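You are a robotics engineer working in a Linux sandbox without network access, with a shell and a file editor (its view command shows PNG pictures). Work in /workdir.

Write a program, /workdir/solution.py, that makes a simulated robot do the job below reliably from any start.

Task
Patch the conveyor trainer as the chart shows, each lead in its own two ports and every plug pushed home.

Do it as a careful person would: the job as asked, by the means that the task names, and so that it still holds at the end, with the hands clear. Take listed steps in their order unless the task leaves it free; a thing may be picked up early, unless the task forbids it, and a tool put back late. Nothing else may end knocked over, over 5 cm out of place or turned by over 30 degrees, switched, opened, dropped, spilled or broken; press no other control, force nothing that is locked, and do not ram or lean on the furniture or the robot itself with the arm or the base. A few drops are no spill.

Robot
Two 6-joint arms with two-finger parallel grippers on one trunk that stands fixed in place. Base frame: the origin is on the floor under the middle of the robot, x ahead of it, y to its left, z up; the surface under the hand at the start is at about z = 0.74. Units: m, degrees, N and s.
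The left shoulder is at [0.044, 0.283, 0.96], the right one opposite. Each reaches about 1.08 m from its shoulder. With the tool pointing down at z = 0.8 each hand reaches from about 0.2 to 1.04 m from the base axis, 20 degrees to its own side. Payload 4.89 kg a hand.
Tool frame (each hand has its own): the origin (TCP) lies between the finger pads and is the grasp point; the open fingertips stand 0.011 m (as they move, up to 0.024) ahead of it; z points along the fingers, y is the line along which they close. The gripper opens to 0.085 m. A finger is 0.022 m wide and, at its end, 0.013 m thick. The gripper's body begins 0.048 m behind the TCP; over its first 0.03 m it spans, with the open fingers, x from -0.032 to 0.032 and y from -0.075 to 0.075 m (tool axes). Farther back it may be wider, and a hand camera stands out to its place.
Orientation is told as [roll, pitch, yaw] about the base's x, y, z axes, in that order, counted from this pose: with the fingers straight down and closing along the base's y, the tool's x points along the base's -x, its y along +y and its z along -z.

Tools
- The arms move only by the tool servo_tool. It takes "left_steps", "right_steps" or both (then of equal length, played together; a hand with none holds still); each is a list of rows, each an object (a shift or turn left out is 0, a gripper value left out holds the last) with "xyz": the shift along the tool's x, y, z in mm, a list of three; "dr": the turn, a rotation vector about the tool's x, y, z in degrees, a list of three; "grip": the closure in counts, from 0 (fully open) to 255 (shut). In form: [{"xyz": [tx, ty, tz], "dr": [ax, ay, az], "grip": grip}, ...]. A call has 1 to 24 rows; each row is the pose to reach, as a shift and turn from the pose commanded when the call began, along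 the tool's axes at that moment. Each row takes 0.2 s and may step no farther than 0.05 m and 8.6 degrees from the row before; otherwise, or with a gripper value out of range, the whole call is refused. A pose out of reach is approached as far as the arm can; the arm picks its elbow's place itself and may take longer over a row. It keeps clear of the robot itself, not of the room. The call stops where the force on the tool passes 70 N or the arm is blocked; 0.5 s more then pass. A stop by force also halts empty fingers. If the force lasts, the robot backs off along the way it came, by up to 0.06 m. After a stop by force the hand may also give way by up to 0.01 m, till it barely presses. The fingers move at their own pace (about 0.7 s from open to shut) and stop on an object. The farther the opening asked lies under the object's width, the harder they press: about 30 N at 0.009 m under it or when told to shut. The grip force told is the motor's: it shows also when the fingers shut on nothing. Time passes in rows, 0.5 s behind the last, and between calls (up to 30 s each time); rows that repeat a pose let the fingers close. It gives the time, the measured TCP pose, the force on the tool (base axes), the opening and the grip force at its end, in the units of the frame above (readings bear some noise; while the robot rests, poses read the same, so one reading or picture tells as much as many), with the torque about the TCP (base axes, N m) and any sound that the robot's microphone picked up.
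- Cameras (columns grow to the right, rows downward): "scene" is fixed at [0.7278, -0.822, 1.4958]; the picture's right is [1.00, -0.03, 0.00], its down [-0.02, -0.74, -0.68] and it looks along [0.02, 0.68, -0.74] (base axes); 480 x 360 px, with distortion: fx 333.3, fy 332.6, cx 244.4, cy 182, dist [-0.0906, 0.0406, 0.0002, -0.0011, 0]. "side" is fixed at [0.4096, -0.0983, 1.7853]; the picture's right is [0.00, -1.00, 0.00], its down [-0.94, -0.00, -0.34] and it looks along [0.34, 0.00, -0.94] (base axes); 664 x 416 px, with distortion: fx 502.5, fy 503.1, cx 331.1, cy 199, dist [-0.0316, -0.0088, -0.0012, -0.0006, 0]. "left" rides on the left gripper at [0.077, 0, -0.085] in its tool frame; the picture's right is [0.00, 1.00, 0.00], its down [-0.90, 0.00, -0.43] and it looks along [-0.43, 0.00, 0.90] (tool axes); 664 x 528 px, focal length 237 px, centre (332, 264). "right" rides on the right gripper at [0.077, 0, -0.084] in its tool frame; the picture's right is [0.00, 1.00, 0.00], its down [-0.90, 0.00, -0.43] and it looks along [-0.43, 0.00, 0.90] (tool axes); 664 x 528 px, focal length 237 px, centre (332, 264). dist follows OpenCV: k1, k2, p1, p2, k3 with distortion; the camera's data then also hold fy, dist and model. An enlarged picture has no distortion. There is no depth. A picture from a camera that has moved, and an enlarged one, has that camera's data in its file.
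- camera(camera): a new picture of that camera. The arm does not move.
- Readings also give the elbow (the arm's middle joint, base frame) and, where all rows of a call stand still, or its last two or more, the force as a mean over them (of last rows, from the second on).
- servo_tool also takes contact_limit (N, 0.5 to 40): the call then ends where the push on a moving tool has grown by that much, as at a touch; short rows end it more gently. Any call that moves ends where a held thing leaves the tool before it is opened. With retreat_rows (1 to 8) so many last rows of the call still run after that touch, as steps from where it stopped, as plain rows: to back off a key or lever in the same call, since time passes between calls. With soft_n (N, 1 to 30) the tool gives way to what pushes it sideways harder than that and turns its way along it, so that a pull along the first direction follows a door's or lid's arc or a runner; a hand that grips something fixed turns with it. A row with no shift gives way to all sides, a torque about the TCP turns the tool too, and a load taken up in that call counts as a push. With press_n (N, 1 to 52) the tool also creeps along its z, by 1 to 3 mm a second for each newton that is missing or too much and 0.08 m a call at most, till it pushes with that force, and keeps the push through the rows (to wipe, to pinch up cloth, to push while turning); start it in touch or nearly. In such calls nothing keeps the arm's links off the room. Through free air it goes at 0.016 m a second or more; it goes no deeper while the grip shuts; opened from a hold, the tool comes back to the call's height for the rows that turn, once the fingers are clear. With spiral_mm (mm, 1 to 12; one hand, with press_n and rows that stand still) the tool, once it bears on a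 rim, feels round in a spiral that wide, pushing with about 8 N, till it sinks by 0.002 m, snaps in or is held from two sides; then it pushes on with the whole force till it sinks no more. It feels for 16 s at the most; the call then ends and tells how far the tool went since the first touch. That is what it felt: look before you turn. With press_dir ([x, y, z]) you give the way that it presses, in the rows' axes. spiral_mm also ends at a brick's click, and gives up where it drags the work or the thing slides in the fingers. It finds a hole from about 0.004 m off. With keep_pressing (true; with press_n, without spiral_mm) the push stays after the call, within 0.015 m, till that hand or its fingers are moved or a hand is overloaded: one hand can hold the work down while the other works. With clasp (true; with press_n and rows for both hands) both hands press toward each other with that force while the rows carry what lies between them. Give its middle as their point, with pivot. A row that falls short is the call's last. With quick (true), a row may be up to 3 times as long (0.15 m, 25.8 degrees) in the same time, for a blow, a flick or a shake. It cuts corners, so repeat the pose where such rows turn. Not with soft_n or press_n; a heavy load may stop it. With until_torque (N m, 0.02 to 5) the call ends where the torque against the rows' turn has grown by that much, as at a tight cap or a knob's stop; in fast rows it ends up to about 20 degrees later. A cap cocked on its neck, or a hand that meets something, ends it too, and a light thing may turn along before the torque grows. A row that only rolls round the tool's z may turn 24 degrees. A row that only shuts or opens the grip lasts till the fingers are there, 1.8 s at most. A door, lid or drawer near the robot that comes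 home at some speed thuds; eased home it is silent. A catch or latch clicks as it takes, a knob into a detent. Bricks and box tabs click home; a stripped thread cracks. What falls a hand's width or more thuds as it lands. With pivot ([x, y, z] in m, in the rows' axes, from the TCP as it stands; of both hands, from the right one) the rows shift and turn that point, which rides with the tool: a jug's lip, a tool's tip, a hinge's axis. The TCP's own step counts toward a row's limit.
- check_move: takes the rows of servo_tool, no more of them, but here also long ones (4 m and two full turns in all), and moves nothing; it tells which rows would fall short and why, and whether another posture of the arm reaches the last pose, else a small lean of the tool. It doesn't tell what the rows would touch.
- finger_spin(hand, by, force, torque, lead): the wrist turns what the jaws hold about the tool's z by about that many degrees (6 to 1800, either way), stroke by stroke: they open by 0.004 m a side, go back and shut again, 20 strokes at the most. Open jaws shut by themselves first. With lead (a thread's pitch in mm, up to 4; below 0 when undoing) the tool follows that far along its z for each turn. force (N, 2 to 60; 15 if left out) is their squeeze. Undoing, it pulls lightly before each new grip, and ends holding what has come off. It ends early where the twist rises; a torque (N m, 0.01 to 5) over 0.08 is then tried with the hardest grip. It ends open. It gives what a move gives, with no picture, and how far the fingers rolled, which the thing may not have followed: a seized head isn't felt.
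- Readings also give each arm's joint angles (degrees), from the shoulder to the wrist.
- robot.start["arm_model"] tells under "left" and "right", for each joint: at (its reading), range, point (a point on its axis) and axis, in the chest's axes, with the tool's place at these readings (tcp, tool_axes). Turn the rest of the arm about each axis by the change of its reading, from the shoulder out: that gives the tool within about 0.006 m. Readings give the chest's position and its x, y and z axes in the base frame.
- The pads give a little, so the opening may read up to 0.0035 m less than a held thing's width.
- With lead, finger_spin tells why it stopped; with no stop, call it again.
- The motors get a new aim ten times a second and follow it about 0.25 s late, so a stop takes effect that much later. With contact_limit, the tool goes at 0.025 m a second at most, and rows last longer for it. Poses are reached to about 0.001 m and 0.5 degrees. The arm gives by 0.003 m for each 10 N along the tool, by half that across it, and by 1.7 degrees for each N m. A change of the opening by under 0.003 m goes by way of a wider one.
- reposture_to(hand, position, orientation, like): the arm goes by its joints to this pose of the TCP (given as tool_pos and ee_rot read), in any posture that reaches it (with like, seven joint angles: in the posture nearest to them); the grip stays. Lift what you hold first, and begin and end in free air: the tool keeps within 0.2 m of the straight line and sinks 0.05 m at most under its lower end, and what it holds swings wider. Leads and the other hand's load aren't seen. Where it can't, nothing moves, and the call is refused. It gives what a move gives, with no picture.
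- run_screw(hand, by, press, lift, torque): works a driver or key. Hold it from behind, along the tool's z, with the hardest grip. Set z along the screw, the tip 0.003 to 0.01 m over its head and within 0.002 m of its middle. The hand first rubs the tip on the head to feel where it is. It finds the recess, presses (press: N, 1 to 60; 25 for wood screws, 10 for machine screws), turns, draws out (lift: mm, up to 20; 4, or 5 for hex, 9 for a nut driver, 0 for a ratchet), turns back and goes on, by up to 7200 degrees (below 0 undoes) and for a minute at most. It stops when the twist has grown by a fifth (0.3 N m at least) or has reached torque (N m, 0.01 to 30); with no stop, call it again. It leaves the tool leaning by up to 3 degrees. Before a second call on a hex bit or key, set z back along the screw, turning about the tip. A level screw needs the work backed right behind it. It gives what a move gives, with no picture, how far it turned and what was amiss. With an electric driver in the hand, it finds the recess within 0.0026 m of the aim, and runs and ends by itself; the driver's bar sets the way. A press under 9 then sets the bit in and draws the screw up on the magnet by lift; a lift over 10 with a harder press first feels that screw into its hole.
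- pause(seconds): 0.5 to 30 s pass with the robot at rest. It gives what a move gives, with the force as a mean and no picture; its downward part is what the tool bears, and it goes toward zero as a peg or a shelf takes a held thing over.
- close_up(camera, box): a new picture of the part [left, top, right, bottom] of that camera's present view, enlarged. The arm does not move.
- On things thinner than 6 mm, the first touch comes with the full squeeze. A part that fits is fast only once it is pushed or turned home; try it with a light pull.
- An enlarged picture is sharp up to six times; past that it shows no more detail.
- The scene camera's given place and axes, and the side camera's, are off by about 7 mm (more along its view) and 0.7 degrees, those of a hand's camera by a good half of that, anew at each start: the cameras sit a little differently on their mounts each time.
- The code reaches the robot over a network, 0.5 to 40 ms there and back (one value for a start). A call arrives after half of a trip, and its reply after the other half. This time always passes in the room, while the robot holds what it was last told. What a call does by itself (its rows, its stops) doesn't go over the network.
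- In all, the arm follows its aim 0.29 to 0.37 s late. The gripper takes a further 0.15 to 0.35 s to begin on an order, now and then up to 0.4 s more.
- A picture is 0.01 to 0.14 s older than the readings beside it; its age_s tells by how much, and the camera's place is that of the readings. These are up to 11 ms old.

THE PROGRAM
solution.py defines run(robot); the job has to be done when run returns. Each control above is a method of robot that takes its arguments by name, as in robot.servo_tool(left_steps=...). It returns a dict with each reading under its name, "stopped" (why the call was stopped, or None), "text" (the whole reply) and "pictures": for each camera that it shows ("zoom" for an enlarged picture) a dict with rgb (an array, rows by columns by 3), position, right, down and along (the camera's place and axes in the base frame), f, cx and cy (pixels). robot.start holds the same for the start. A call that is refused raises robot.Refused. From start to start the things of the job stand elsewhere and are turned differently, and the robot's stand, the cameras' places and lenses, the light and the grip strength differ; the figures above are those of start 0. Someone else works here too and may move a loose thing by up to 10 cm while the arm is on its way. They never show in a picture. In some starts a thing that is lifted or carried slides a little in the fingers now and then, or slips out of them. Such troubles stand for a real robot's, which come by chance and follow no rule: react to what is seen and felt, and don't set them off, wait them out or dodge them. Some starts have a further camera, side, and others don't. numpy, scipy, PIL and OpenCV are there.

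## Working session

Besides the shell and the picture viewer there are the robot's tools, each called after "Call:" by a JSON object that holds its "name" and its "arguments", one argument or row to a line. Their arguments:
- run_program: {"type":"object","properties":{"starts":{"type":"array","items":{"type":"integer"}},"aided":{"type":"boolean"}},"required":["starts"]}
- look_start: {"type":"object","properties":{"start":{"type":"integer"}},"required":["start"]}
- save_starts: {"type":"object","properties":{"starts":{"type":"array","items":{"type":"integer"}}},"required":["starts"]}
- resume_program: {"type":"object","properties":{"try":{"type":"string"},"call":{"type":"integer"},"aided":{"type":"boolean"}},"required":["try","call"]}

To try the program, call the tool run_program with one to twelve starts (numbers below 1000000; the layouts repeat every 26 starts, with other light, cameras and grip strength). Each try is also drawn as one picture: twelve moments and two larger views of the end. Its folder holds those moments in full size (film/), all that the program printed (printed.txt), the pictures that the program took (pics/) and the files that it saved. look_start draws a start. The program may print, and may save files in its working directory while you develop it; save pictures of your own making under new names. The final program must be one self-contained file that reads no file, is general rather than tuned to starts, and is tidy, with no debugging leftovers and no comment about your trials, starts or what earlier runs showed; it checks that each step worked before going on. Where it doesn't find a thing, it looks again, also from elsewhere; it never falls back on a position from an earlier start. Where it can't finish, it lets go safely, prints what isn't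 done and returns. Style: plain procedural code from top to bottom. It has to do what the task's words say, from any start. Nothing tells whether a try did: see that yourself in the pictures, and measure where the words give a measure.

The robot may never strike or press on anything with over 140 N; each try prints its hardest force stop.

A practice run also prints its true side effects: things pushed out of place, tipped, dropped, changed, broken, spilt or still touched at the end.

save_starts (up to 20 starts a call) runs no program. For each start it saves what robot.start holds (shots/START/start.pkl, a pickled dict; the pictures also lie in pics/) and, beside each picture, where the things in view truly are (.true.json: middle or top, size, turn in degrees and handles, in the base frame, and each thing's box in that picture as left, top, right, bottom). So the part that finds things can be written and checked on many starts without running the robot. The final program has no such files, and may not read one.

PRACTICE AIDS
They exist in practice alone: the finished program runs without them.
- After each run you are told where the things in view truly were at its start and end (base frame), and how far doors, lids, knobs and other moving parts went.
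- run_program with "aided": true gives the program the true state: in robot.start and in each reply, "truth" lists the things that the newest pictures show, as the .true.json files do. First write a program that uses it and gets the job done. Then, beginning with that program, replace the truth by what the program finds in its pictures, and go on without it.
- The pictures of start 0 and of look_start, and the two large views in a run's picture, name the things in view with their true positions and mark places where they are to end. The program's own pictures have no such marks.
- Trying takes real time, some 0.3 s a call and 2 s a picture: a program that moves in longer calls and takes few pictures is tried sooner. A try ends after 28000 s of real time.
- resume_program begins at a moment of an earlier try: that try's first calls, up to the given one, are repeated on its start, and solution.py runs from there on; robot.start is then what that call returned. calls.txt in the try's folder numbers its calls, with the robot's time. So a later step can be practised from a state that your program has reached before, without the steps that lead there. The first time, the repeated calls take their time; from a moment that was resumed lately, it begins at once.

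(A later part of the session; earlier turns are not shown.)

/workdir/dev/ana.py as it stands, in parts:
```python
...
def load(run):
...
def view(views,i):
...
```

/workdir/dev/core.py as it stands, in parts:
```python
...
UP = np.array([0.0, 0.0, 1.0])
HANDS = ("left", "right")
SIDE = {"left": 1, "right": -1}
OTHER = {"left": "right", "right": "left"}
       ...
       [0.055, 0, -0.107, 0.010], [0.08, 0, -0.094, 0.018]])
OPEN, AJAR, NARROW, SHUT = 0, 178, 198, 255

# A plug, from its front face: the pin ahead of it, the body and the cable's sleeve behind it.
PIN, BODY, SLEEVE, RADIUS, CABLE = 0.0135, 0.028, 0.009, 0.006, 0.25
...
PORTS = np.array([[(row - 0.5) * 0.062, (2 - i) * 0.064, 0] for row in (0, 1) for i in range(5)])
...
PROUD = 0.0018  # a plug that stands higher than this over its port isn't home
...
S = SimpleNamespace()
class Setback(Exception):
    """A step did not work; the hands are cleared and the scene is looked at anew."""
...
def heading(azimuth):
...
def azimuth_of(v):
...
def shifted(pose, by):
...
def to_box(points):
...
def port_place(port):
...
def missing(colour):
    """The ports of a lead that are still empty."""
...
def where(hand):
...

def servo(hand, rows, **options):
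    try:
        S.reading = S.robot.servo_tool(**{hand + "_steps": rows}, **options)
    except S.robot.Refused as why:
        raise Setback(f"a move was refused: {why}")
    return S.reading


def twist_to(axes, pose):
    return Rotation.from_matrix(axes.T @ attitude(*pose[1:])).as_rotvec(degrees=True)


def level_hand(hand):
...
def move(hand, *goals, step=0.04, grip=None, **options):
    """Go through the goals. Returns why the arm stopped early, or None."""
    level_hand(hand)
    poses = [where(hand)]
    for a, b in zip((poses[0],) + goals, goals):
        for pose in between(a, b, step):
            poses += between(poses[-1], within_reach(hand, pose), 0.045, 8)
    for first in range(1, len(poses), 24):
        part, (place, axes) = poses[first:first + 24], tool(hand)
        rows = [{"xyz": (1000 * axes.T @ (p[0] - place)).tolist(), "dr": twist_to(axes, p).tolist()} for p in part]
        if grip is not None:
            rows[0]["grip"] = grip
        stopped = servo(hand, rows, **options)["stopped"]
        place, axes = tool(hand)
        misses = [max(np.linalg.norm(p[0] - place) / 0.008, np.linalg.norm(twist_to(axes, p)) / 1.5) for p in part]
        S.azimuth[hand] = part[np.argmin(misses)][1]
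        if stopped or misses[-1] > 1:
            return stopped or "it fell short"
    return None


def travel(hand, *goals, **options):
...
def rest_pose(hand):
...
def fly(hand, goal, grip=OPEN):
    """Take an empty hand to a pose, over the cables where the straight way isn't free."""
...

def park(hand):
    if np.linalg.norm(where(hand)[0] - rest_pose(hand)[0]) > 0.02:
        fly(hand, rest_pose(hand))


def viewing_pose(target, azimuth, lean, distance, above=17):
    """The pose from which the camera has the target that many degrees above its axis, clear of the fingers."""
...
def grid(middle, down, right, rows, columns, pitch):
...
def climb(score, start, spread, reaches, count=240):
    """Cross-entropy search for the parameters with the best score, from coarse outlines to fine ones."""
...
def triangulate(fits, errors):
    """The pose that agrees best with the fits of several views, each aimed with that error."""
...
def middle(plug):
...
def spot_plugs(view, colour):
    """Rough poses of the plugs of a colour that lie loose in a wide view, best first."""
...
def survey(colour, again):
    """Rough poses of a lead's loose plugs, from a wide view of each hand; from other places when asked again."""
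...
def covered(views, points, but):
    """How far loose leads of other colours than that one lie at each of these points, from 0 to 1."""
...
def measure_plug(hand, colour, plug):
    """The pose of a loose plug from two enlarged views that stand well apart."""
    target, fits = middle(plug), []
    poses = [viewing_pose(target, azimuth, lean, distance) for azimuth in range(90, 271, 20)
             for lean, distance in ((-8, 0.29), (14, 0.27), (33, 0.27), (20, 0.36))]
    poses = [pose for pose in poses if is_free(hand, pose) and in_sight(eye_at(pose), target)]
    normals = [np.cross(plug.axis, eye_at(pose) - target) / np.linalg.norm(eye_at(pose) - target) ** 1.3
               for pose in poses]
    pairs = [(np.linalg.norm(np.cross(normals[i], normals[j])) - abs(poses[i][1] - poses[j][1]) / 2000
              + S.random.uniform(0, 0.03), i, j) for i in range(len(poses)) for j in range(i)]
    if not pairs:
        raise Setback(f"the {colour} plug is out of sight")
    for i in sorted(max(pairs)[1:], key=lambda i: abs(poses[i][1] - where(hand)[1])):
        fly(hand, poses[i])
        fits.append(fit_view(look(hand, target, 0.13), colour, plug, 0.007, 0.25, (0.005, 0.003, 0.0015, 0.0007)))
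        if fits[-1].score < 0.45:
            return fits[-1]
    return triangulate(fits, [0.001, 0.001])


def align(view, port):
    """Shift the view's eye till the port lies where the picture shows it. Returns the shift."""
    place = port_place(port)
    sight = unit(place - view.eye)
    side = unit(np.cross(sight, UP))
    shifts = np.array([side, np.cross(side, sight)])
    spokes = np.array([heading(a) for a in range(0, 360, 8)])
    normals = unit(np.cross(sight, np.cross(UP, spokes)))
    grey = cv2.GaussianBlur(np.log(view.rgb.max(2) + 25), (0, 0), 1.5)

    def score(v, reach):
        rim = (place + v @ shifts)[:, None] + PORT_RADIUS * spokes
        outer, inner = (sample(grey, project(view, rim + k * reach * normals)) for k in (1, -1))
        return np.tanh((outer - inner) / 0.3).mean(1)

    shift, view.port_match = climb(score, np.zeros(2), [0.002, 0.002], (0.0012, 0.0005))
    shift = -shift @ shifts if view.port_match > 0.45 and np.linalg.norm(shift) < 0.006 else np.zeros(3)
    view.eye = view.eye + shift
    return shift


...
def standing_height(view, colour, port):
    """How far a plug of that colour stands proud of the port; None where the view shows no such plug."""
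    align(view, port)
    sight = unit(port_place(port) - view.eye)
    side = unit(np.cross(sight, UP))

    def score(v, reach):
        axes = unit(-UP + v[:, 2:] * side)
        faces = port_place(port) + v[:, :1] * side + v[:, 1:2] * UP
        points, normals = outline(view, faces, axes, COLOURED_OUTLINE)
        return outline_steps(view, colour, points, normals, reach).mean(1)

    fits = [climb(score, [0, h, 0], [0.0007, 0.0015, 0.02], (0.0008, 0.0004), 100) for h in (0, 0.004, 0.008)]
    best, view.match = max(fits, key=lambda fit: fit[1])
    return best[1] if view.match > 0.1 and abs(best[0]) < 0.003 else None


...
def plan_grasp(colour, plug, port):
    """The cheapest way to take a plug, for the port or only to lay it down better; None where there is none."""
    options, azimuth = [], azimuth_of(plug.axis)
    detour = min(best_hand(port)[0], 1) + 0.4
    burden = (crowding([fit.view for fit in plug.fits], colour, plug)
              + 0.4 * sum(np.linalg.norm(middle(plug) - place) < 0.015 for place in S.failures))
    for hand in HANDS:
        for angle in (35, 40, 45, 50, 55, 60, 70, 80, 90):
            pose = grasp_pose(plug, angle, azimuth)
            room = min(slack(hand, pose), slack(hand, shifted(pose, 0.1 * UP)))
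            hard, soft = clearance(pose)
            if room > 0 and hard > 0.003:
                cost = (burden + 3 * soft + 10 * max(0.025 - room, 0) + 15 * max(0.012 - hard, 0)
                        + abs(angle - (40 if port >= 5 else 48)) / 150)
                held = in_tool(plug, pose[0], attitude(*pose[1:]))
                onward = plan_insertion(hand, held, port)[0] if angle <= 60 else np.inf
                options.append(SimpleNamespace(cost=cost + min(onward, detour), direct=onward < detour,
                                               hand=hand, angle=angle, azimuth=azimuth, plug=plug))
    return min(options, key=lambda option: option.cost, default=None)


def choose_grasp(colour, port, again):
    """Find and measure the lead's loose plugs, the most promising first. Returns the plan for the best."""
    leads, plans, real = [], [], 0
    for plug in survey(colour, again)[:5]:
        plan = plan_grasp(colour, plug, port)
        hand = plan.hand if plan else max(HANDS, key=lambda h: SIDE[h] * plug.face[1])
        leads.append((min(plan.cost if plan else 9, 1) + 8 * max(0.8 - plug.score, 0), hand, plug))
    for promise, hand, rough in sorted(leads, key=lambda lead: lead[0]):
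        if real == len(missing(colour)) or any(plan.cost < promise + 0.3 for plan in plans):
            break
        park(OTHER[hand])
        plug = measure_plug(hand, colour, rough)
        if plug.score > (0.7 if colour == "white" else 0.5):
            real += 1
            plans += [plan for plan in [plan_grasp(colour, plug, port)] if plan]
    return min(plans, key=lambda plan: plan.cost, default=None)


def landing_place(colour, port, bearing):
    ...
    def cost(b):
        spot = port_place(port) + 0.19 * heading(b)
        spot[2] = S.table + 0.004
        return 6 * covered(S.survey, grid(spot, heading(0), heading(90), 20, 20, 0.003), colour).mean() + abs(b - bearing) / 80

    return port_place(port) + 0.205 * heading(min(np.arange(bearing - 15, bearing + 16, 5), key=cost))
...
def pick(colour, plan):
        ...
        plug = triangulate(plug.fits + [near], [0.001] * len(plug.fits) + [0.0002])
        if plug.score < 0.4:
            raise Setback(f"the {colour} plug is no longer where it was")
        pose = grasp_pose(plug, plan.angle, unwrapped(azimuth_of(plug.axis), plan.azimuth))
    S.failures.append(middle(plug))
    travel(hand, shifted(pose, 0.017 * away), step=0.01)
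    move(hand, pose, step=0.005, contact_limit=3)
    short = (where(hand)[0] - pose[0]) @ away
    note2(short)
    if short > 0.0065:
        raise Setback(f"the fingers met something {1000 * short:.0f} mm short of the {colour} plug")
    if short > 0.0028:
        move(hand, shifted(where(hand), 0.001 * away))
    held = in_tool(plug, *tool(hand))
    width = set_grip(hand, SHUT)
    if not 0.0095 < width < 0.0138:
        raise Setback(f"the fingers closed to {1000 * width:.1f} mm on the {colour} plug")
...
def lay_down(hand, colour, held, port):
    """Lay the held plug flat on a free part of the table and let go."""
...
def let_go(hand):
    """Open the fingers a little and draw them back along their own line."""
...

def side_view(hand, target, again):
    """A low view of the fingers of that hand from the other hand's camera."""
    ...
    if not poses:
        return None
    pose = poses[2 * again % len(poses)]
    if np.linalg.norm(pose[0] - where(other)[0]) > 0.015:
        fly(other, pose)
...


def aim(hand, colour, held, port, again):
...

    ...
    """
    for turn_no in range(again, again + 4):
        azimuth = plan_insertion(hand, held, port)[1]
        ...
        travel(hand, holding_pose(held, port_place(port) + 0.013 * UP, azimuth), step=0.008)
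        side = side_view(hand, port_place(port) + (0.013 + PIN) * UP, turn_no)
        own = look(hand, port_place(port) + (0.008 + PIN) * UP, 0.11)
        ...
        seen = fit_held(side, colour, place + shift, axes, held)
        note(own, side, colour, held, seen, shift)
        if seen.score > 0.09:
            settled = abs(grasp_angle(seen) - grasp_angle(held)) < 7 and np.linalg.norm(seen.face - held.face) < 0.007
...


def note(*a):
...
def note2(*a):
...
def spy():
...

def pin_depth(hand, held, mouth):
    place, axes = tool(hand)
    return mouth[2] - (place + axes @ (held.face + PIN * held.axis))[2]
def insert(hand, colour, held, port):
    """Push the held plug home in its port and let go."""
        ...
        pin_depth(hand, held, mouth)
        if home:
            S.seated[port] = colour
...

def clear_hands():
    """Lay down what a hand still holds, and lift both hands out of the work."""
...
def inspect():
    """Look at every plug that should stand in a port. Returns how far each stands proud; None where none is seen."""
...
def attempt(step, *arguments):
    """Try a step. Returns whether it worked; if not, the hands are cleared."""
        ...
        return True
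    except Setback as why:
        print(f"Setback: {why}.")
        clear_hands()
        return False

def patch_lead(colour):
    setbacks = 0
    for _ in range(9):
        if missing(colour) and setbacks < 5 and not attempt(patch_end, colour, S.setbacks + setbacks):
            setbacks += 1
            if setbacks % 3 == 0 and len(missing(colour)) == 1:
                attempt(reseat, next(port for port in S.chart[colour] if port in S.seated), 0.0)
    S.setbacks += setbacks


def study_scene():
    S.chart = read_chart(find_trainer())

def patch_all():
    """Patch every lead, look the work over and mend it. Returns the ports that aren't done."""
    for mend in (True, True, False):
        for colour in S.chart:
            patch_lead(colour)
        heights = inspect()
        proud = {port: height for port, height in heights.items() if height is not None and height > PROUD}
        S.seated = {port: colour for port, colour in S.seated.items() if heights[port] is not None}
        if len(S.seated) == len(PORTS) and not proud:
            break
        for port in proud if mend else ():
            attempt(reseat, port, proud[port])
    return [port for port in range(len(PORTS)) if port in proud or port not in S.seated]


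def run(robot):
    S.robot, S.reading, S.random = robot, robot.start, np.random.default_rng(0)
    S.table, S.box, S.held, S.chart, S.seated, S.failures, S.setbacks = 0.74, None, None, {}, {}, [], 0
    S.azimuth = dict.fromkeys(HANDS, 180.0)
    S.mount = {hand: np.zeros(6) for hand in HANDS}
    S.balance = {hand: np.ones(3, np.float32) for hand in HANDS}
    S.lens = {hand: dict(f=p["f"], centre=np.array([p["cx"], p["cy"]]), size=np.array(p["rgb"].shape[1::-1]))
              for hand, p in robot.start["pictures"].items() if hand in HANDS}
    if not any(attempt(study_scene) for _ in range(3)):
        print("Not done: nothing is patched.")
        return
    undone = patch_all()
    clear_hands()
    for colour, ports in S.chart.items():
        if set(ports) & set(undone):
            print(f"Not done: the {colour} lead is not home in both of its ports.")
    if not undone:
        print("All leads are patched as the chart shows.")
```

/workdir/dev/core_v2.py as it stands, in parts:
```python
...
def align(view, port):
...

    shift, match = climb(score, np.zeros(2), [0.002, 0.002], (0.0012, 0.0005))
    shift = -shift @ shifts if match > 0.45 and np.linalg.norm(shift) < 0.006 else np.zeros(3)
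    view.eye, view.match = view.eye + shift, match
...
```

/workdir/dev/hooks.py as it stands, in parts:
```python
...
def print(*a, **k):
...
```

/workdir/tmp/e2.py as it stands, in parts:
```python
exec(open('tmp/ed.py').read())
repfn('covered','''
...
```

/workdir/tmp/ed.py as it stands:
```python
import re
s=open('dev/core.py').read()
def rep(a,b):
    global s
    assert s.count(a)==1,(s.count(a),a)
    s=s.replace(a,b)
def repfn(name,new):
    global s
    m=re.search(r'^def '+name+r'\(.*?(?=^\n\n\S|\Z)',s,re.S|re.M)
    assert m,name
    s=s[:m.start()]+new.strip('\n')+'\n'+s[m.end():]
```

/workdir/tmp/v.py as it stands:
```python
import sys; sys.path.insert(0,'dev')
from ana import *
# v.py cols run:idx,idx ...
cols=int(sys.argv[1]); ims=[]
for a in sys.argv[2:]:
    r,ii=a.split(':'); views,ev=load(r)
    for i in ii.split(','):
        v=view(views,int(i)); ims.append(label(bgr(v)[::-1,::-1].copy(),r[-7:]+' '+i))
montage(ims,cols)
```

View /workdir/tmp/m1.png

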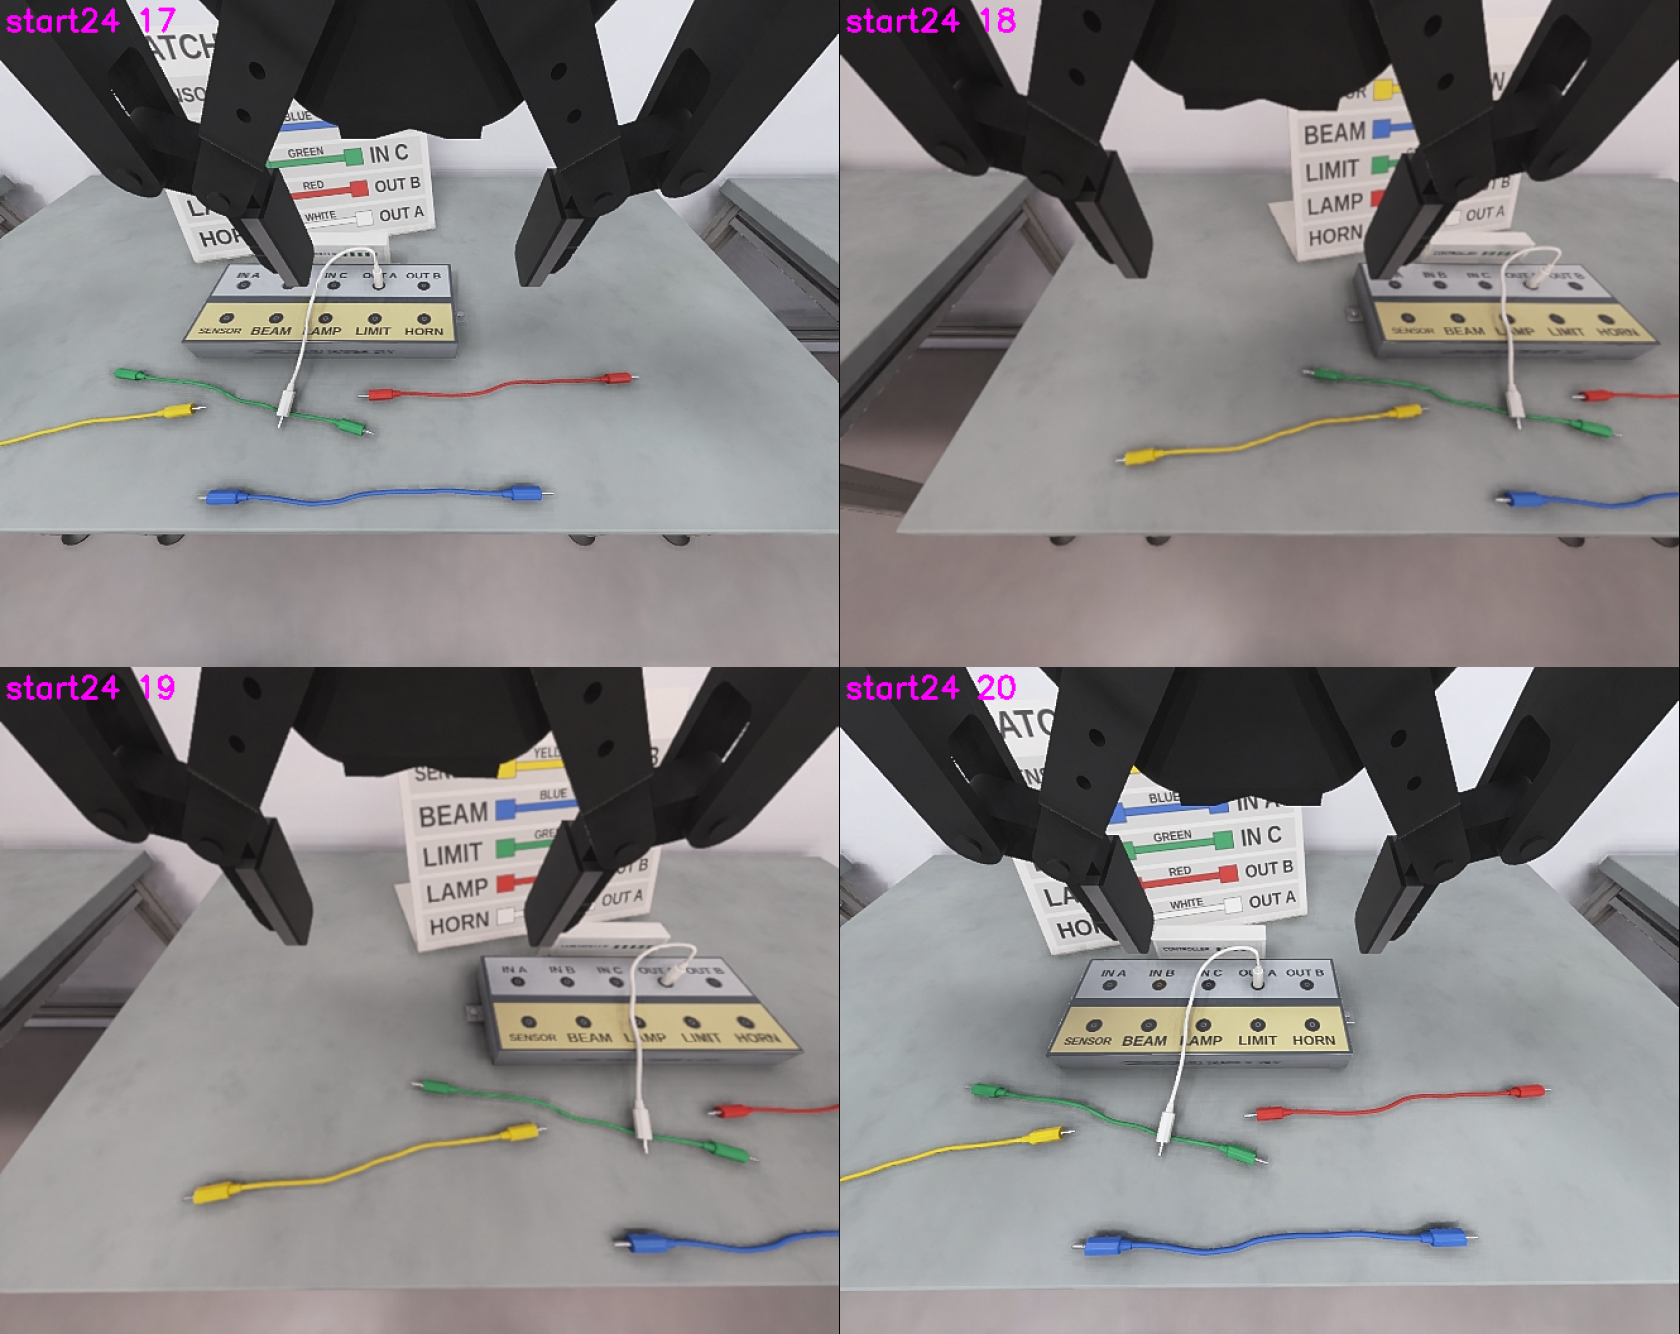

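```bash
cd /workdir && cat > tmp/c1.py <<'E'
import sys; sys.path.insert(0,'dev')
from ana import *
for run,pairs in (('023_start24',[(17,18),(19,20),(22,23)]),('023_start16',[(24,25),(28,29)])):
  views,ev=load(run)
  for ii in pairs:
    vs=[view(views,i) for i in ii]; C.S.survey=vs
    found=sum((C.spot_plugs(v,'white') for v in vs),[])
    print(run,ii,[ (t['centre']) for t in vs[0].truth if t['name']=='white plug'])
    tied=[C.port_place(p) for p in C.S.chart['white'] if p in C.S.seated]
    plugs=[]
    for p in sorted(found,key=lambda p:-p.score):
        if p.score>0.4 and all(np.linalg.norm(C.middle(p)-C.middle(q))>0.025 for q in plugs) and all(np.linalg.norm(C.middle(p)-t)<C.CABLE+0.04 for t in tied):
            p.fits=[p]; plugs.append(p)
    for p in plugs[:6]:
        pl=C.plan_grasp('white',p,max(C.missing('white')))
        print('  ',p.view.idx,C.middle(p).round(3),C.to_box(C.middle(p)).round(3),round(C.azimuth_of(p.axis)),round(float(p.score),2),pl and round(float(pl.cost),2))
E
python3 tmp/c1.py; python3 tmp/v.py 3 023_start16:24,25,26,27,28,30
```

```text
023_start24 (17, 18) [[0.921, -0.164, 0.788], [0.749, -0.07, 0.752]]
   17 [ 0.754 -0.065  0.746] [-0.136  0.036 -0.03 ] 179 0.96 0.97
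   18 [0.912 0.061 0.781] [0.022 0.162 0.004] 189 0.73 None
   18 [ 0.84  -0.116  0.748] [-0.05  -0.016 -0.028] 322 0.72 0.13
   17 [ 0.835 -0.257  0.782] [-0.055 -0.156  0.006] 172 0.7 0.95
   17 [ 0.901 -0.247  0.782] [ 0.011 -0.147  0.005] 283 0.69 0.13
   17 [ 0.9   -0.061  0.781] [0.01  0.039 0.004] 267 0.69 0.19
023_start24 (19, 20) [[0.921, -0.164, 0.788], [0.749, -0.07, 0.752]]
   20 [ 0.753 -0.068  0.746] [-0.137  0.033 -0.03 ] 178 0.98 1.24
   19 [ 0.836 -0.114  0.748] [-0.054 -0.013 -0.029] 323 0.71 0.13
   20 [ 0.901 -0.245  0.783] [ 0.011 -0.145  0.007] 279 0.66 0.12
   20 [ 0.948 -0.246  0.783] [ 0.058 -0.146  0.007] 268 0.65 None
   20 [ 0.849 -0.248  0.78 ] [-0.041 -0.147  0.004] 284 0.64 0.13
   19 [0.902 0.05  0.782] [0.013 0.151 0.006] 88 0.63 0.12
023_start24 (22, 23) [[0.921, -0.164, 0.788], [0.749, -0.07, 0.752]]
   22 [ 0.759 -0.081  0.745] [-0.131  0.02  -0.031] 163 0.95 0.09
   22 [ 0.845 -0.132  0.748] [-0.045 -0.032 -0.028] 313 0.7 0.13
   23 [ 0.952 -0.247  0.784] [ 0.062 -0.147  0.008] 267 0.7 None
   23 [ 0.903 -0.245  0.786] [ 0.013 -0.144  0.01 ] 276 0.65 0.24
   22 [ 0.834 -0.088  0.785] [-0.055  0.013  0.008] 168 0.57 None
   22 [0.863 0.063 0.782] [-0.026  0.164  0.006] 347 0.56 0.12
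023_start16 (24, 25) [[0.871, -0.164, 0.788], [0.787, -0.295, 0.748]]
   25 [ 0.79  -0.295  0.746] [-0.048 -0.196 -0.03 ] 182 0.97 None
   24 [ 0.951 -0.316  0.749] [ 0.113 -0.216 -0.027] 288 0.7 None
   25 [ 0.777 -0.245  0.785] [-0.062 -0.145  0.008] 275 0.68 0.12
   25 [0.779 0.045 0.781] [-0.061  0.145  0.005] 84 0.63 0.12
   25 [ 0.852 -0.245  0.784] [ 0.013 -0.145  0.007] 275 0.63 0.12
   25 [0.853 0.043 0.782] [0.014 0.143 0.006] 88 0.62 0.12
023_start16 (28, 29) [[0.871, -0.164, 0.788], [0.787, -0.295, 0.748]]
   28 [ 0.794 -0.294  0.748] [-0.045 -0.195 -0.029] 186 0.95 None
   28 [ 0.901 -0.226  0.783] [ 0.062 -0.126  0.006] 88 0.68 0.12
   28 [ 0.855 -0.252  0.782] [ 0.017 -0.152  0.005] 279 0.67 0.12
   29 [0.854 0.051 0.782] [0.015 0.151 0.005] 84 0.64 0.12
   29 [0.778 0.05  0.781] [-0.062  0.15   0.005] 86 0.63 0.12
   28 [ 0.789 -0.261  0.782] [-0.05  -0.161  0.006] 177 0.62 0.69
```

View /workdir/tmp/m.png

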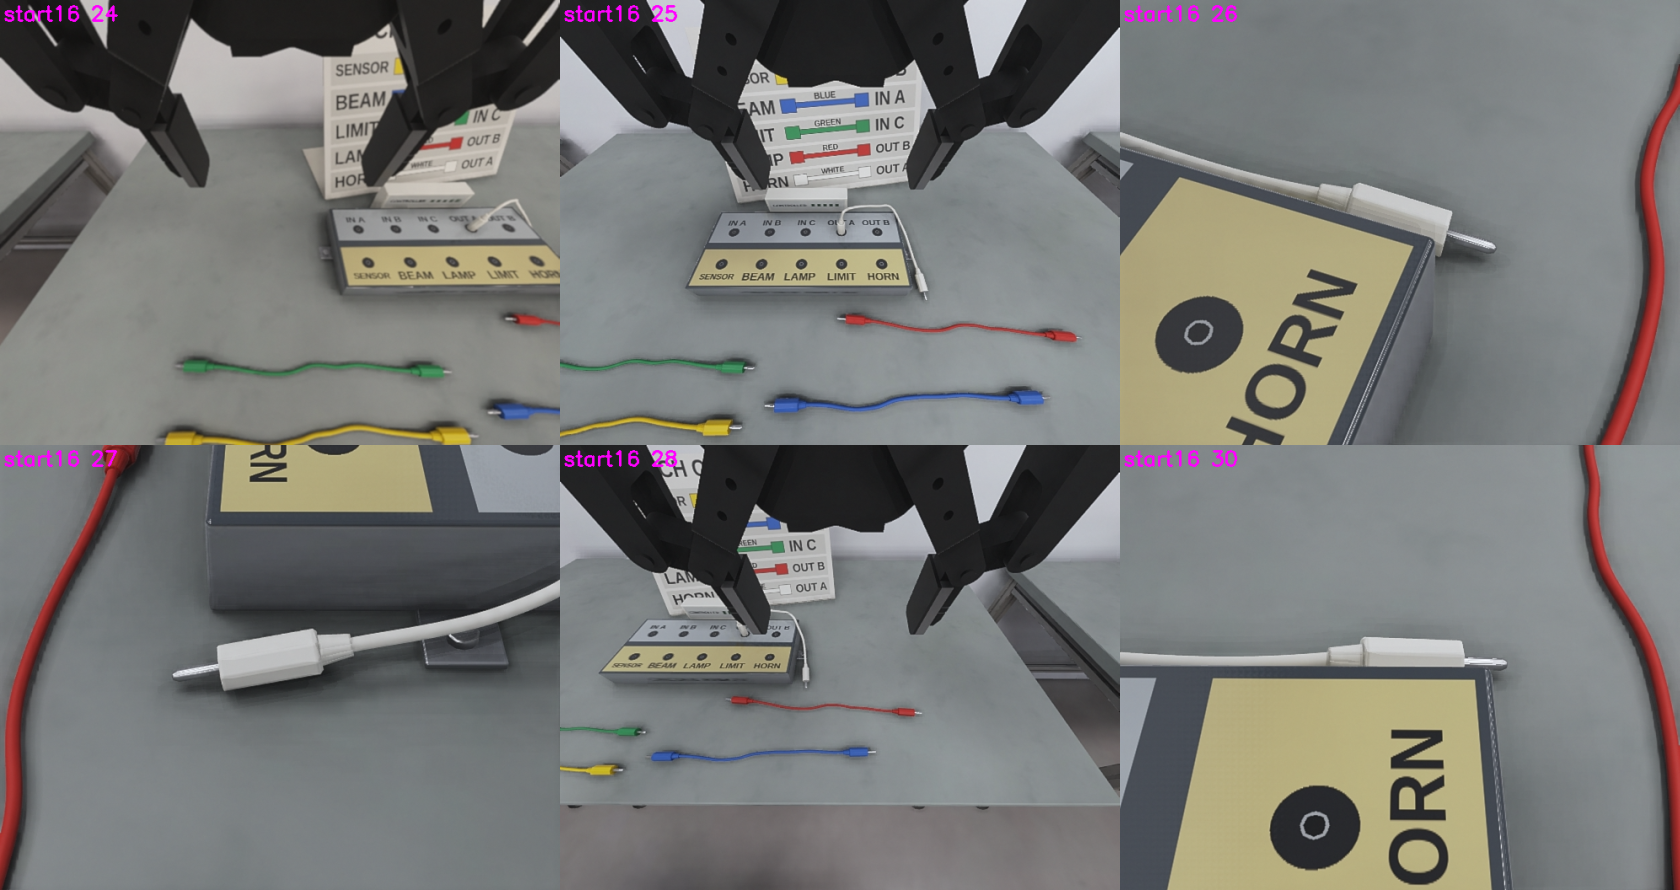

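```bash
cd /workdir && cat runs/02[23]_start*/log.txt | grep "stand v" | awk '{print $3, $5, $7, $8}' | python3 -c "
import sys,collections,numpy as np
d=collections.defaultdict(list)
for l in sys.stdin:
    c,h,m,p=l.split(); d[c].append((None if h=='None' else float(h),float(m),float(p)))
for c,v in d.items():
    hs=[x[0] for x in v if x[0] is not None]
    print(c,len(v),'none',sum(x[0] is None for x in v),'h',np.percentile(hs,[0,10,50,90,100]),'match',np.percentile([x[1] for x in v],[0,10,50,100]).round(2))
"; for f in runs/02[23]_start*/log.txt; do echo -n "$(grep -c 'stand v' $f) "; done; echo; grep -h "stand v" runs/02[23]_start*/log.txt | awk '$5=="None" || $5>1.8'
```

```text
white 40 none 0 h [-2.1  -0.34  0.3   1.    1.2 ] match [0.14 0.2  0.26 0.34]
green 40 none 0 h [-0.3  -0.    0.2   0.41  0.7 ] match [0.35 0.39 0.55 0.61]
yellow 40 none 0 h [-0.2  -0.    0.3   0.61  0.8 ] match [0.29 0.37 0.54 0.62]
red 40 none 0 h [-0.8  -0.01  0.2   0.6   0.9 ] match [0.43 0.56 0.59 0.64]
blue 41 none 0 h [-0.4 -0.2  0.3  0.9  2.9] match [0.22 0.27 0.49 0.58]
10 10 10 10 10 10 10 10 10 11 10 10 10 10 10 10 10 10 10 10 
  stand v88 blue 5 2.9 match 0.27 0.45
```

```bash
cd /workdir && cat runs/023_start16/printed.txt | tail -20; head -5 runs/023_start16/calls.txt; ls runs/023_start16; python3 dev/lands.py 023 2>/dev/null | tail -12; df -h /workdir | tail -1; du -sh runs
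```

```text
Setback: the white plug has turned too far in the fingers. [76]
Setback: no loose white plug can be taken. [89]
Setback: no loose white plug can be taken. [113]
  LAY: RESEAT (8, 0.0) [114]
All leads are patched as the chart shows. [405]
seated 10 real 1063 cpu 57 [405]
1 2.2 s servo_tool
2 4.2 s servo_tool
3 4.3 s camera
4 6.9 s servo_tool
5 6.9 s close_up
calls.txt
film
film.png
log.pkl
log.txt
pics
printed.txt
solution.py
yellow s14:h125 L195>b198 r187 a161 | s15:h125 L195>b198 r188 a162 | s16:h125 L195>b198 r187 a163 | s17:h125 L195>b196 r185 a159 | s18:h125 L190>b194 r183 a155 | s19:h125 L195>b199 r188 a162 | s20:h125 L195>b203 r200 a173 | s21:h125 L195>b198 r188 a162 | s22:h125 L195>b195 r175 a165 | s23:h125 L195>b198 r189 a163 | s24:h125 L195>b193 r186 a158 | s25:h124 L195>b202 r188 a165
blue s14:h105 L165>b175 r183 a135 | s15:h105 L165>b176 r179 a132 | s16:h115 L175>b183 r178 a140 | s17:h105 L165>b169 r182 a128 | s18:h115 L175>b176 r187 a137 | s19:h115 L175>b176 r179 a133 | s20:h105 L165>b170 r179 a127 | s21:h105 L165>b171 r164 a126 | s22:h115 L175>b187 r164 a105 | s23:h115 L175>b180 r170 a101 | s24:h115 L175>b185 r178 a141 | s25:h105 L165>b174 r166 a92
green s14:h125 L195>b191 r185 a155 | s15:h125 L195>b192 r189 a157 | s16:h125 L195>b199 r188 a164 | s17:h125 L185>b187 r180 a150 | s18:h125 L205>b198 r186 a169 | s19:h125 L195>b198 r187 a163 | s20:h125 L190>b188 r185 a149 | s21:h125 L195>b197 r186 a161 | s22:h125 L195>b192 r186 a156 | s23:h125 L195>b197 r191 a164 | s24:h125 L190>b189 r179 a151 | s25:h125 L195>b197 r189 a162
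red s14:h245 L200>b195 r174 a227 | s15:h245 L185>b183 r174 a217 | s16:h245 L185>b183 r177 a216 | s17:h245 L185>b185 r176 a218 | s18:h245 L200>b198 r174 a229 | s19:h245 L185>b185 r176 a218 | s20:h245 L185>b183 r176 a223 | s21:h245 L185>b183 r184 a210 | s22:h245 L185>b184 r176 a216 | s23:h245 L185>b184 r176 a218 | s24:h245 L185>b184 r173 a227 | s25:h245 L185>b184 r173 a217
white s14:h125 L205>b203 r194 a168 | s15:h125 L195>b192 r190 a157 | s16:h125 L195>b193 r184 a156 | s16:h125 L195>b194 r179 a167 | s17:h125 L195>b193 r198 a146 | s18:h125 L200>b195 r185 a158 | s19:h125 L185>b183 r187 a148 | s20:h235 L165>b162 r174 a198 | s21:h125 L205>b210 r189 a174 | s22:h125 L195>b192 r188 a157 | s23:h125 L180>b178 r185 a144 | s24:h235 L150>b151 r197 a172 | s25:h125 L195>b194 r187 a159
/dev/vda        252G  4.4G   77G   6% /
2.9G	runs
```

```bash
cd /workdir && for r in 016 017 018 019 020 021; do echo "## $r"; tail -n 12 runs/${r}_start3/printed.txt | cut -c1-200; done; ls shots | tr '\n' ' '; ls dev tmp | tr '\n' ' '
```

```text
## 016
(array([0.882 , 0.3766, 0.7649]), np.float64(65.32272661103906), np.float64(-50.60006004653415)) [-0.1, -0.1, 1.6]
0 None [0.8388 0.387  0.7765] [-0.2, -2.6, 0.1] 0.0118
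1 None [0.7951 0.386  0.7752] [4.4, -12.5, -2.2] 0.0118
2 it fell short [0.7706 0.3766 0.7753] [9.0, -15.9, -1.9] 0.0125
3 it fell short [0.7706 0.3766 0.7754] [8.7, -15.9, -2.4] 0.0125
4 it fell short [0.7689 0.3767 0.7745] [8.7, -15.8, -2.0] 0.0125
5 it fell short [0.7689 0.3767 0.7745] [8.5, -16.3, -2.2] 0.0125
6 it fell short [0.7669 0.3765 0.7757] [10.7, -16.9, -1.6] 0.0125
7 it fell short [0.7584 0.3811 0.775 ] [4.1, -6.7, -0.4] 0.0128
8 stopped in row 3 (left hand): the held t [0.7441 0.3887 0.7728] [0.8, 0.4, 0.3] 0.0
9 it fell short [0.7077 0.4019 0.7742] [0.5, 0.6, 0.9] 0.0
seated 0 real 60 cpu 2 [21]
## 017
   pull stopped in row 6 (left hand): the force  0.1216 [6.7, 0.6, -1.6] 0.0118
   pull stopped in row 1 (left hand): the force  0.1214 [5.3, 0.6, -0.7] 0.0118
   pull stopped in row 1 (left hand): the force  0.1211 [4.0, 0.7, -0.6] 0.0118
205 None [0.7657 0.2336 0.7814] [-0.4, -0.3, -0.3]
   pull stopped in row 6 (left hand): the force  0.1173 [6.3, 3.9, -1.4] 0.0118
   pull stopped in row 2 (left hand): the force  0.1161 [4.4, 2.4, -1.1] 0.0118
   pull stopped in row 2 (left hand): the force  0.1157 [4.1, 2.7, -0.9] 0.0118
225 None [0.7799 0.2125 0.7791] [-0.6, 0.0, -1.1]
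   pull stopped in row 6 (left hand): the force  0.1117 [3.4, 6.2, 0.0] 0.0118
   pull stopped in row 2 (left hand): the force  0.1115 [2.6, 3.7, -0.5] 0.0118
   pull stopped in row 1 (left hand): the force  0.1113 [3.2, 2.8, -1.0] 0.0118
seated 0 real 57 cpu 1 [26]
## 018
   pull 15  0.1159 [15.3, 0.8, -2.1] 0.0078
   pull 22  0.1174 [21.9, 0.4, -2.4] 0.0078
   pull 22  0.1174 [21.6, 0.3, -1.8] 0.0078
   pull 30  0.1234 [29.6, 1.3, -3.0] 0.0079
   pull 30  0.1238 [29.7, 0.9, -2.1] 0.0079
   pull 38  0.1263 [37.7, 1.3, -4.0] 0.0079
   pull 38  0.1264 [37.6, 1.4, -4.7] 0.0079
   pull 45  0.1286 [43.9, 2.1, -4.5] 0.0079
   pull 45  0.1287 [43.4, 1.4, -4.3] 0.0079
   pull 52  0.1309 [50.9, 1.6, -5.8] 0.0079
   pull 52  0.131 [51.2, 2.1, -5.6] 0.0079
seated 0 real 57 cpu 1 [30]
## 019
w 0.0
0.0776873071927676 244.26327599738266
   pull 190 10  0.106 [0.1, 0.4, 0.5] 0.0
   pull 190 18  0.1819 [-0.4, 0.1, -1.0] 0.0
seated 0 real 24 cpu 3 [20]
## 020
w 0.012
0.10651863826185819 247.45822005830263
w 0.0059
   pull 190 10 stopped in row 15 (left hand): the held  0.0836 [-0.3, 0.1, -0.1] 0.0001
seated 0 real 34 cpu 3 [25]
## 021
   pull 180 10  0.1094 [9.7, 0.2, -3.7] 0.0118
   pull 180 15  0.112 [14.4, 0.0, -5.1] 0.0118
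   pull 180 19  0.1138 [18.2, 1.7, -5.9] 0.0118
   pull 140 10  0.1137 [4.2, -3.2, -2.4] 0.0118
   pull 140 15  0.1185 [12.1, -8.8, -3.6] 0.0118
   pull 140 19  0.1183 [14.7, -11.1, -4.4] 0.0118
   pull 110 10  0.1172 [2.4, -6.9, -2.7] 0.0118
   pull 110 15  0.1212 [6.5, -14.2, -4.5] 0.0118
   pull 110 19  0.1229 [6.7, -17.2, -4.6] 0.0118
   pull 110 24  0.1256 [8.0, -21.3, -5.2] 0.0118
   pull 110 30 stopped in row 15 (left hand): the held  0.1462 [0.5, -0.3, -0.4] 0.0
seated 0 real 64 cpu 3 [36]
0 1 10 11 12 13 14 15 16 17 18 19 2 20 21 22 23 24 25 26 27 28 29 3 30 31 4 5 6 7 8 9 dev: __pycache__ ana.py arm_model.pkl base.py boxes.py build.sh cols.py core.py core_v2.py core_v3.py exp.py hooks.py kin.py lands.py m.py ports.py  tmp: a.py c1.py c2.py camrel.py chart.py cr.py e1.py e2.py ed.py f.png g.py h.py lay.py m.png m1.png mont.py r.py s.py s1.py side0.png side18.png side9.png st.py stat.py v.py x1.py 
```

Call:
{"name": "look_start", "arguments": {
  "start": 3
}}

```text
t: 0.0
left_tool_pos: [0.5994, 0.4395, 1.0255]
left_ee_rot: [0.0, 0.0, 0.0]
left_wrist_force: [-0.2, -0.3, -0.2]
left_moment: [0.01, -0.01, 0.01]
left_gripper_width: 0.0852
left_finger_force: 0.0
left_joint angles: [-16.4, 6.5, 0.0, 100.6, 107.1, 90.0, -16.4]
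left_elbow: [0.108, 0.4294, 1.3825]
right_tool_pos: [0.5432, -0.1374, 1.1039]
right_ee_rot: [0.1, 0.0, 0.0]
right_wrist_force: [0.4, -0.6, -0.8]
right_moment: [0.0, 0.02, 0.02]
right_gripper_width: 0.0852
right_finger_force: 0.1
right_joint angles: [16.5, 7.2, 0.0, 88.0, 95.2, 90.0, 16.5]
right_elbow: [0.1096, -0.3991, 1.3816]
chest position: [0.0003, 0.0009, 0.9597]
chest axes: [[1.0, 0.0, 0.0], [0.0, 1.0, 0.0], [0.0, 0.0, 1.0]]
pictures: runs/024_start3/pics/000_scene.png, runs/024_start3/pics/000_right.png, runs/024_start3/pics/000_left.png, runs/024_start3/pics/000_side.png
```

```bash
cd /workdir && python3 -c "
import cv2,numpy as np
a=cv2.imread('shots/3/pics/000_left.png'); b=cv2.imread('shots/29/pics/000_left.png')
print(a.shape,b.shape)
import os; print(os.listdir('shots/3/pics'))
c=cv2.imread('runs/024_start3/pics/000_side.png')
c=cv2.resize(c,None,fx=2,fy=2,interpolation=cv2.INTER_CUBIC)
cv2.imwrite('tmp/m.png',c)
"
```

```text
(528, 664, 3) (528, 664, 3)
['000_scene.png', '000_left.json', '000_left.png', '000_side.true.json', '000_scene.json', '000_scene.true.json', '000_right.true.json', '000_right.png', '000_left.true.json', '000_side.json', '000_right.json', '000_side.png']
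```

View /workdir/tmp/m.png

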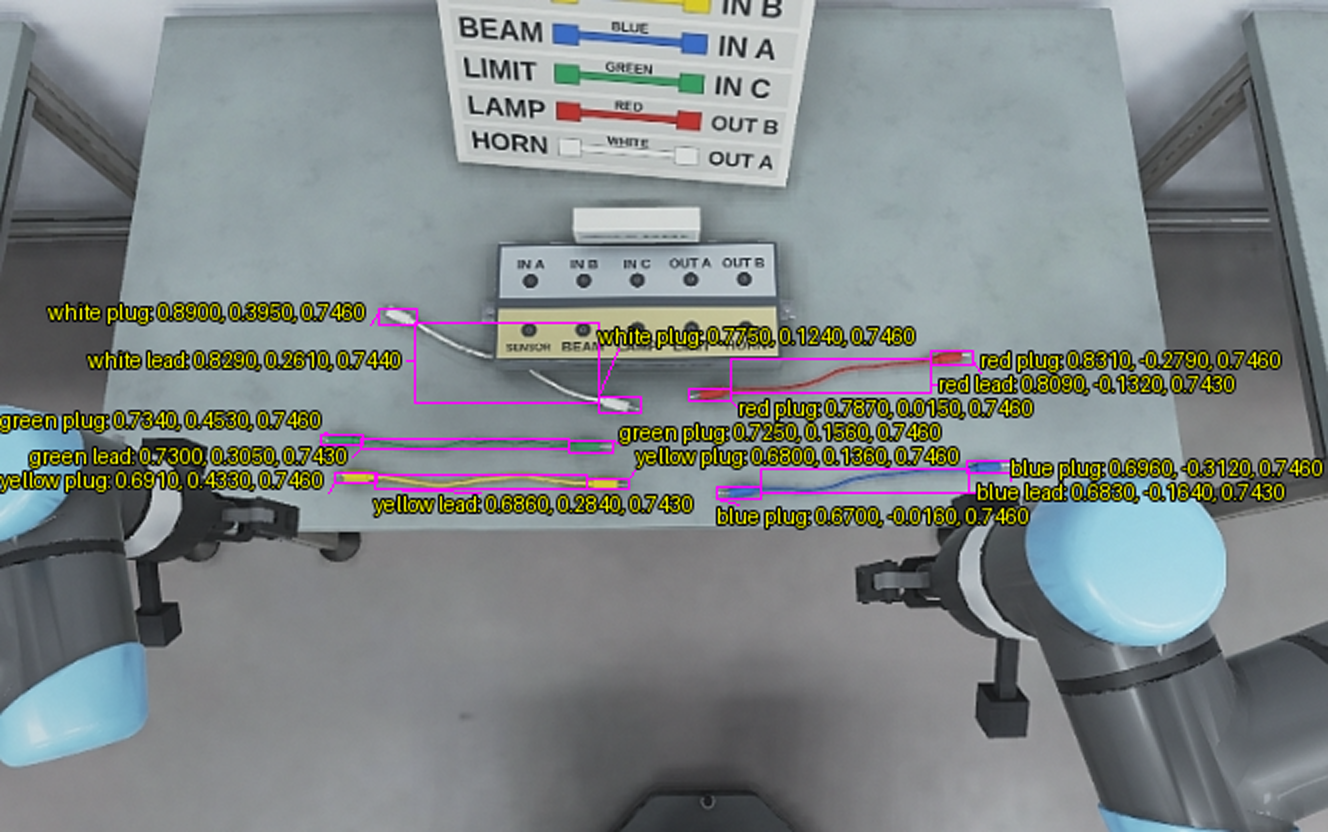

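```bash
cd /workdir && cp dev/core.py dev/core_v4.py && cat > tmp/e3.py <<'E'
exec(open('tmp/ed.py').read())
# stubs
for n in ('note','note2','spy'):
    s=re.sub(r'def '+n+r'\(\*?a?\):\n    pass\n\n\n','',s)
s=s.replace('    spy()\n','')
rep('    note2(short)\n','')
rep('        note(own, side, colour, held, seen, shift)\n','')
rep('        pin_depth(hand, held, mouth)\n        if home:','        if home:')
rep('''    shift, view.port_match = climb(score, np.zeros(2), [0.002, 0.002], (0.0012, 0.0005))
    shift = -shift @ shifts if view.port_match > 0.45 and''','''    shift, match = climb(score, np.zeros(2), [0.002, 0.002], (0.0012, 0.0005))
    shift = -shift @ shifts if match > 0.45 and''')
rep('''    best, view.match = max(fits, key=lambda fit: fit[1])
    return best[1] if view.match > 0.1''','''    best, match = max(fits, key=lambda fit: fit[1])
    return best[1] if match > 0.1''')
rep('for turn_no in range(again, again + 4):','for viewpoint in range(again, again + 4):')
rep('(0.013 + PIN) * UP, turn_no)','(0.013 + PIN) * UP, viewpoint)')
rep('''def side_view(hand, target, again):''','''def side_view(hand, target, viewpoint):''')
rep('poses[2 * again % len(poses)]','poses[2 * viewpoint % len(poses)]')

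# refusals are setbacks wherever they come from
repfn('servo','''
def servo(hand, rows, **options):
    S.reading = S.robot.servo_tool(**{hand + "_steps": rows}, **options)
    return S.reading


def check_hold():
    """Notice a plug that has left the fingers."""
    if S.held and S.reading[S.held.hand + "_gripper_width"] < EMPTY:
        colour, S.held = S.held.colour, None
        raise Setback(f"the {colour} plug has slipped out of the fingers")
''')
rep('''        if stopped or misses[-1] > 1:
''','''        check_hold()
        if stopped or misses[-1] > 1:
''')
rep('''OPEN, AJAR, NARROW, SHUT = 0, 178, 198, 255
''','''OPEN, AJAR, NARROW, SHUT = 0, 178, 198, 255
EMPTY = 0.008  # fingers that stand closer than this hold no plug
''')
repfn('park','''
def park(hand):
    for _ in range(2):
        if np.linalg.norm(where(hand)[0] - rest_pose(hand)[0]) > 0.02:
            fly(hand, rest_pose(hand))
''')

# candidates
rep('''    """The pose of a loose plug from two enlarged views that stand well apart."""''',
    '''    """The pose of a loose plug from two enlarged views that stand well apart; None where they show no such plug."""''')
rep('''        raise Setback(f"the {colour} plug is out of sight")''','''        return None''')
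rep('''            return fits[-1]
    return triangulate(fits, [0.001, 0.001])''','''            return None
    plug = triangulate(fits, [0.001, 0.001])
    return plug if plug.score > (0.7 if colour == "white" else 0.5) else None''')
repfn('choose_grasp','''
def choose_grasp(colour, port, again):
    """Find and measure the lead's loose plugs, the most promising first. Returns the plan for the best."""
    spotted, candidates, plans = survey(colour, again)[:5], [], []
    for rough in spotted:
        plan = plan_grasp(colour, rough, port)
        hand = plan.hand if plan else max(HANDS, key=lambda h: SIDE[h] * rough.face[1])
        doubt = 8 * max(spotted[0].score - 0.08 - rough.score, 0)
        candidates.append((min(plan.cost if plan else 1, 1) + doubt, hand, rough))
    for estimate, hand, rough in sorted(candidates, key=lambda candidate: candidate[0]):
        if len(plans) == len(missing(colour)) or any(plan and plan.cost < estimate + 0.3 for plan in plans):
            break
        park(OTHER[hand])
        plug = measure_plug(hand, colour, rough)
        if plug:
            plans.append(plan_grasp(colour, plug, port))
    return min(filter(None, plans), key=lambda plan: plan.cost, default=None)
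''')
rep('''        return 6 * covered(S.survey, grid(spot, heading(0), heading(90), 20, 20, 0.003), colour).mean() + abs(b - bearing) / 80
''','''        patch = grid(spot, heading(0), heading(90), 20, 20, 0.003)
        return 6 * covered(S.survey, patch, colour).mean() + abs(b - bearing) / 80
''')

# clearing
repfn('clear_hands','''
def lay_held():
    if S.held:
        lay_down(S.held.hand, S.held.colour, S.held.plug, max(S.chart[S.held.colour]))


def lower_held():
    if S.held:
        move(S.held.hand, shifted(where(S.held.hand), -0.3 * UP), step=0.01, contact_limit=3)


def withdraw():
    S.held = None
    for hand in HANDS:
        if where(hand)[0][2] < S.table + 0.12:
            let_go(hand)
        park(hand)


def clear_hands():
    """Lay down what a hand still holds, or else lower it where it is, and lift both hands out of the work."""
    for step in (lay_held, lower_held, withdraw):
        try:
            step()
        except (Setback, S.robot.Refused) as why:
            print(f"Setback: {why}.")
''')
rep('''    except Setback as why:
        print(f"Setback: {why}.")
        clear_hands()''','''    except (Setback, S.robot.Refused) as why:
        print(f"Setback: {why}.")
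        clear_hands()''')
repfn('patch_lead','''
def patch_lead(colour):
    """Plug in both ends of a lead. Where its second plug can't be had, begin the lead anew."""
    setbacks = 0
    for _ in range(9):
        if missing(colour) and setbacks < 5 and not attempt(patch_end, colour, S.setbacks + setbacks):
            setbacks += 1
            if setbacks % 3 == 0 and len(missing(colour)) == 1:
                attempt(reseat, next(port for port in S.chart[colour] if port in S.seated), 0.0)
    S.setbacks += setbacks
''')
repfn('patch_all','''
def patch_all():
    """Patch every lead, look the work over and mend it."""
    for mend in (True, True, False):
        for colour in S.chart:
            patch_lead(colour)
        heights = inspect()
        S.seated = {port: colour for port, colour in S.seated.items() if heights[port] is not None}
        S.home = {port for port in S.seated if heights[port] <= PROUD}
        if len(S.home) == len(PORTS) or not mend:
            break
        for port in S.seated.keys() - S.home:
            attempt(reseat, port, heights[port])
''')
repfn('run','''
def run(robot):
    S.robot, S.reading, S.random = robot, robot.start, np.random.default_rng(0)
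    S.table, S.box, S.chart, S.seated, S.home = 0.74, None, {}, {}, set()
    S.held, S.tried, S.setbacks = None, [], 0
    S.azimuth = dict.fromkeys(HANDS, 180.0)
    S.mount = {hand: np.zeros(6) for hand in HANDS}
    S.balance = {hand: np.ones(3, np.float32) for hand in HANDS}
    S.lens = {hand: dict(f=p["f"], centre=np.array([p["cx"], p["cy"]]), size=np.array(p["rgb"].shape[1::-1]))
              for hand, p in robot.start["pictures"].items() if hand in HANDS}
    if not any(attempt(study_scene) for _ in range(3)):
        print("Not done: nothing is patched.")
        return
    if not attempt(patch_all):
        attempt(patch_all)
    clear_hands()
    undone = [colour for colour, ports in S.chart.items() if not S.home.issuperset(ports)]
    for colour in undone:
        print(f"Not done: the {colour} lead is not home in both of its ports.")
    if not undone:
        print("All leads are patched as the chart shows.")
''')
s=s.replace('S.failures','S.tried')
open('dev/core.py','w').write(s)
E
python3 tmp/e3.py && python3 -m py_compile dev/core.py && awk 'length>120 {print FILENAME": "FNR": "length}' dev/core.py; python3 -m pyflakes dev/core.py 2>&1 | head; python3 - <<'E'
import ast,re
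src=open('/workdir/dev/core.py').read(); t=ast.parse(src)
names=[n.name for n in t.body if isinstance(n,(ast.FunctionDef,ast.ClassDef))]
for n in t.body:
    if isinstance(n,ast.Assign):
        for x in ast.walk(n.targets[0]):
            if isinstance(x,ast.Name): names.append(x.id)
for n in names:
    c=len(re.findall(r'\b'+n+r'\b',src))
    if c<2: print('unused',n)
for f in ast.walk(t):
    if isinstance(f,ast.FunctionDef):
        st={x.id for x in ast.walk(f) if isinstance(x,ast.Name) and isinstance(x.ctx,ast.Store)}|{a.arg for a in f.args.args}
        ld={x.id for x in ast.walk(f) if isinstance(x,ast.Name) and isinstance(x.ctx,ast.Load)}
        if st-ld-{'_'}: print(f.name,st-ld-{'_'})
E
```

```text
python3.13: No module named pyflakes
unused run
```

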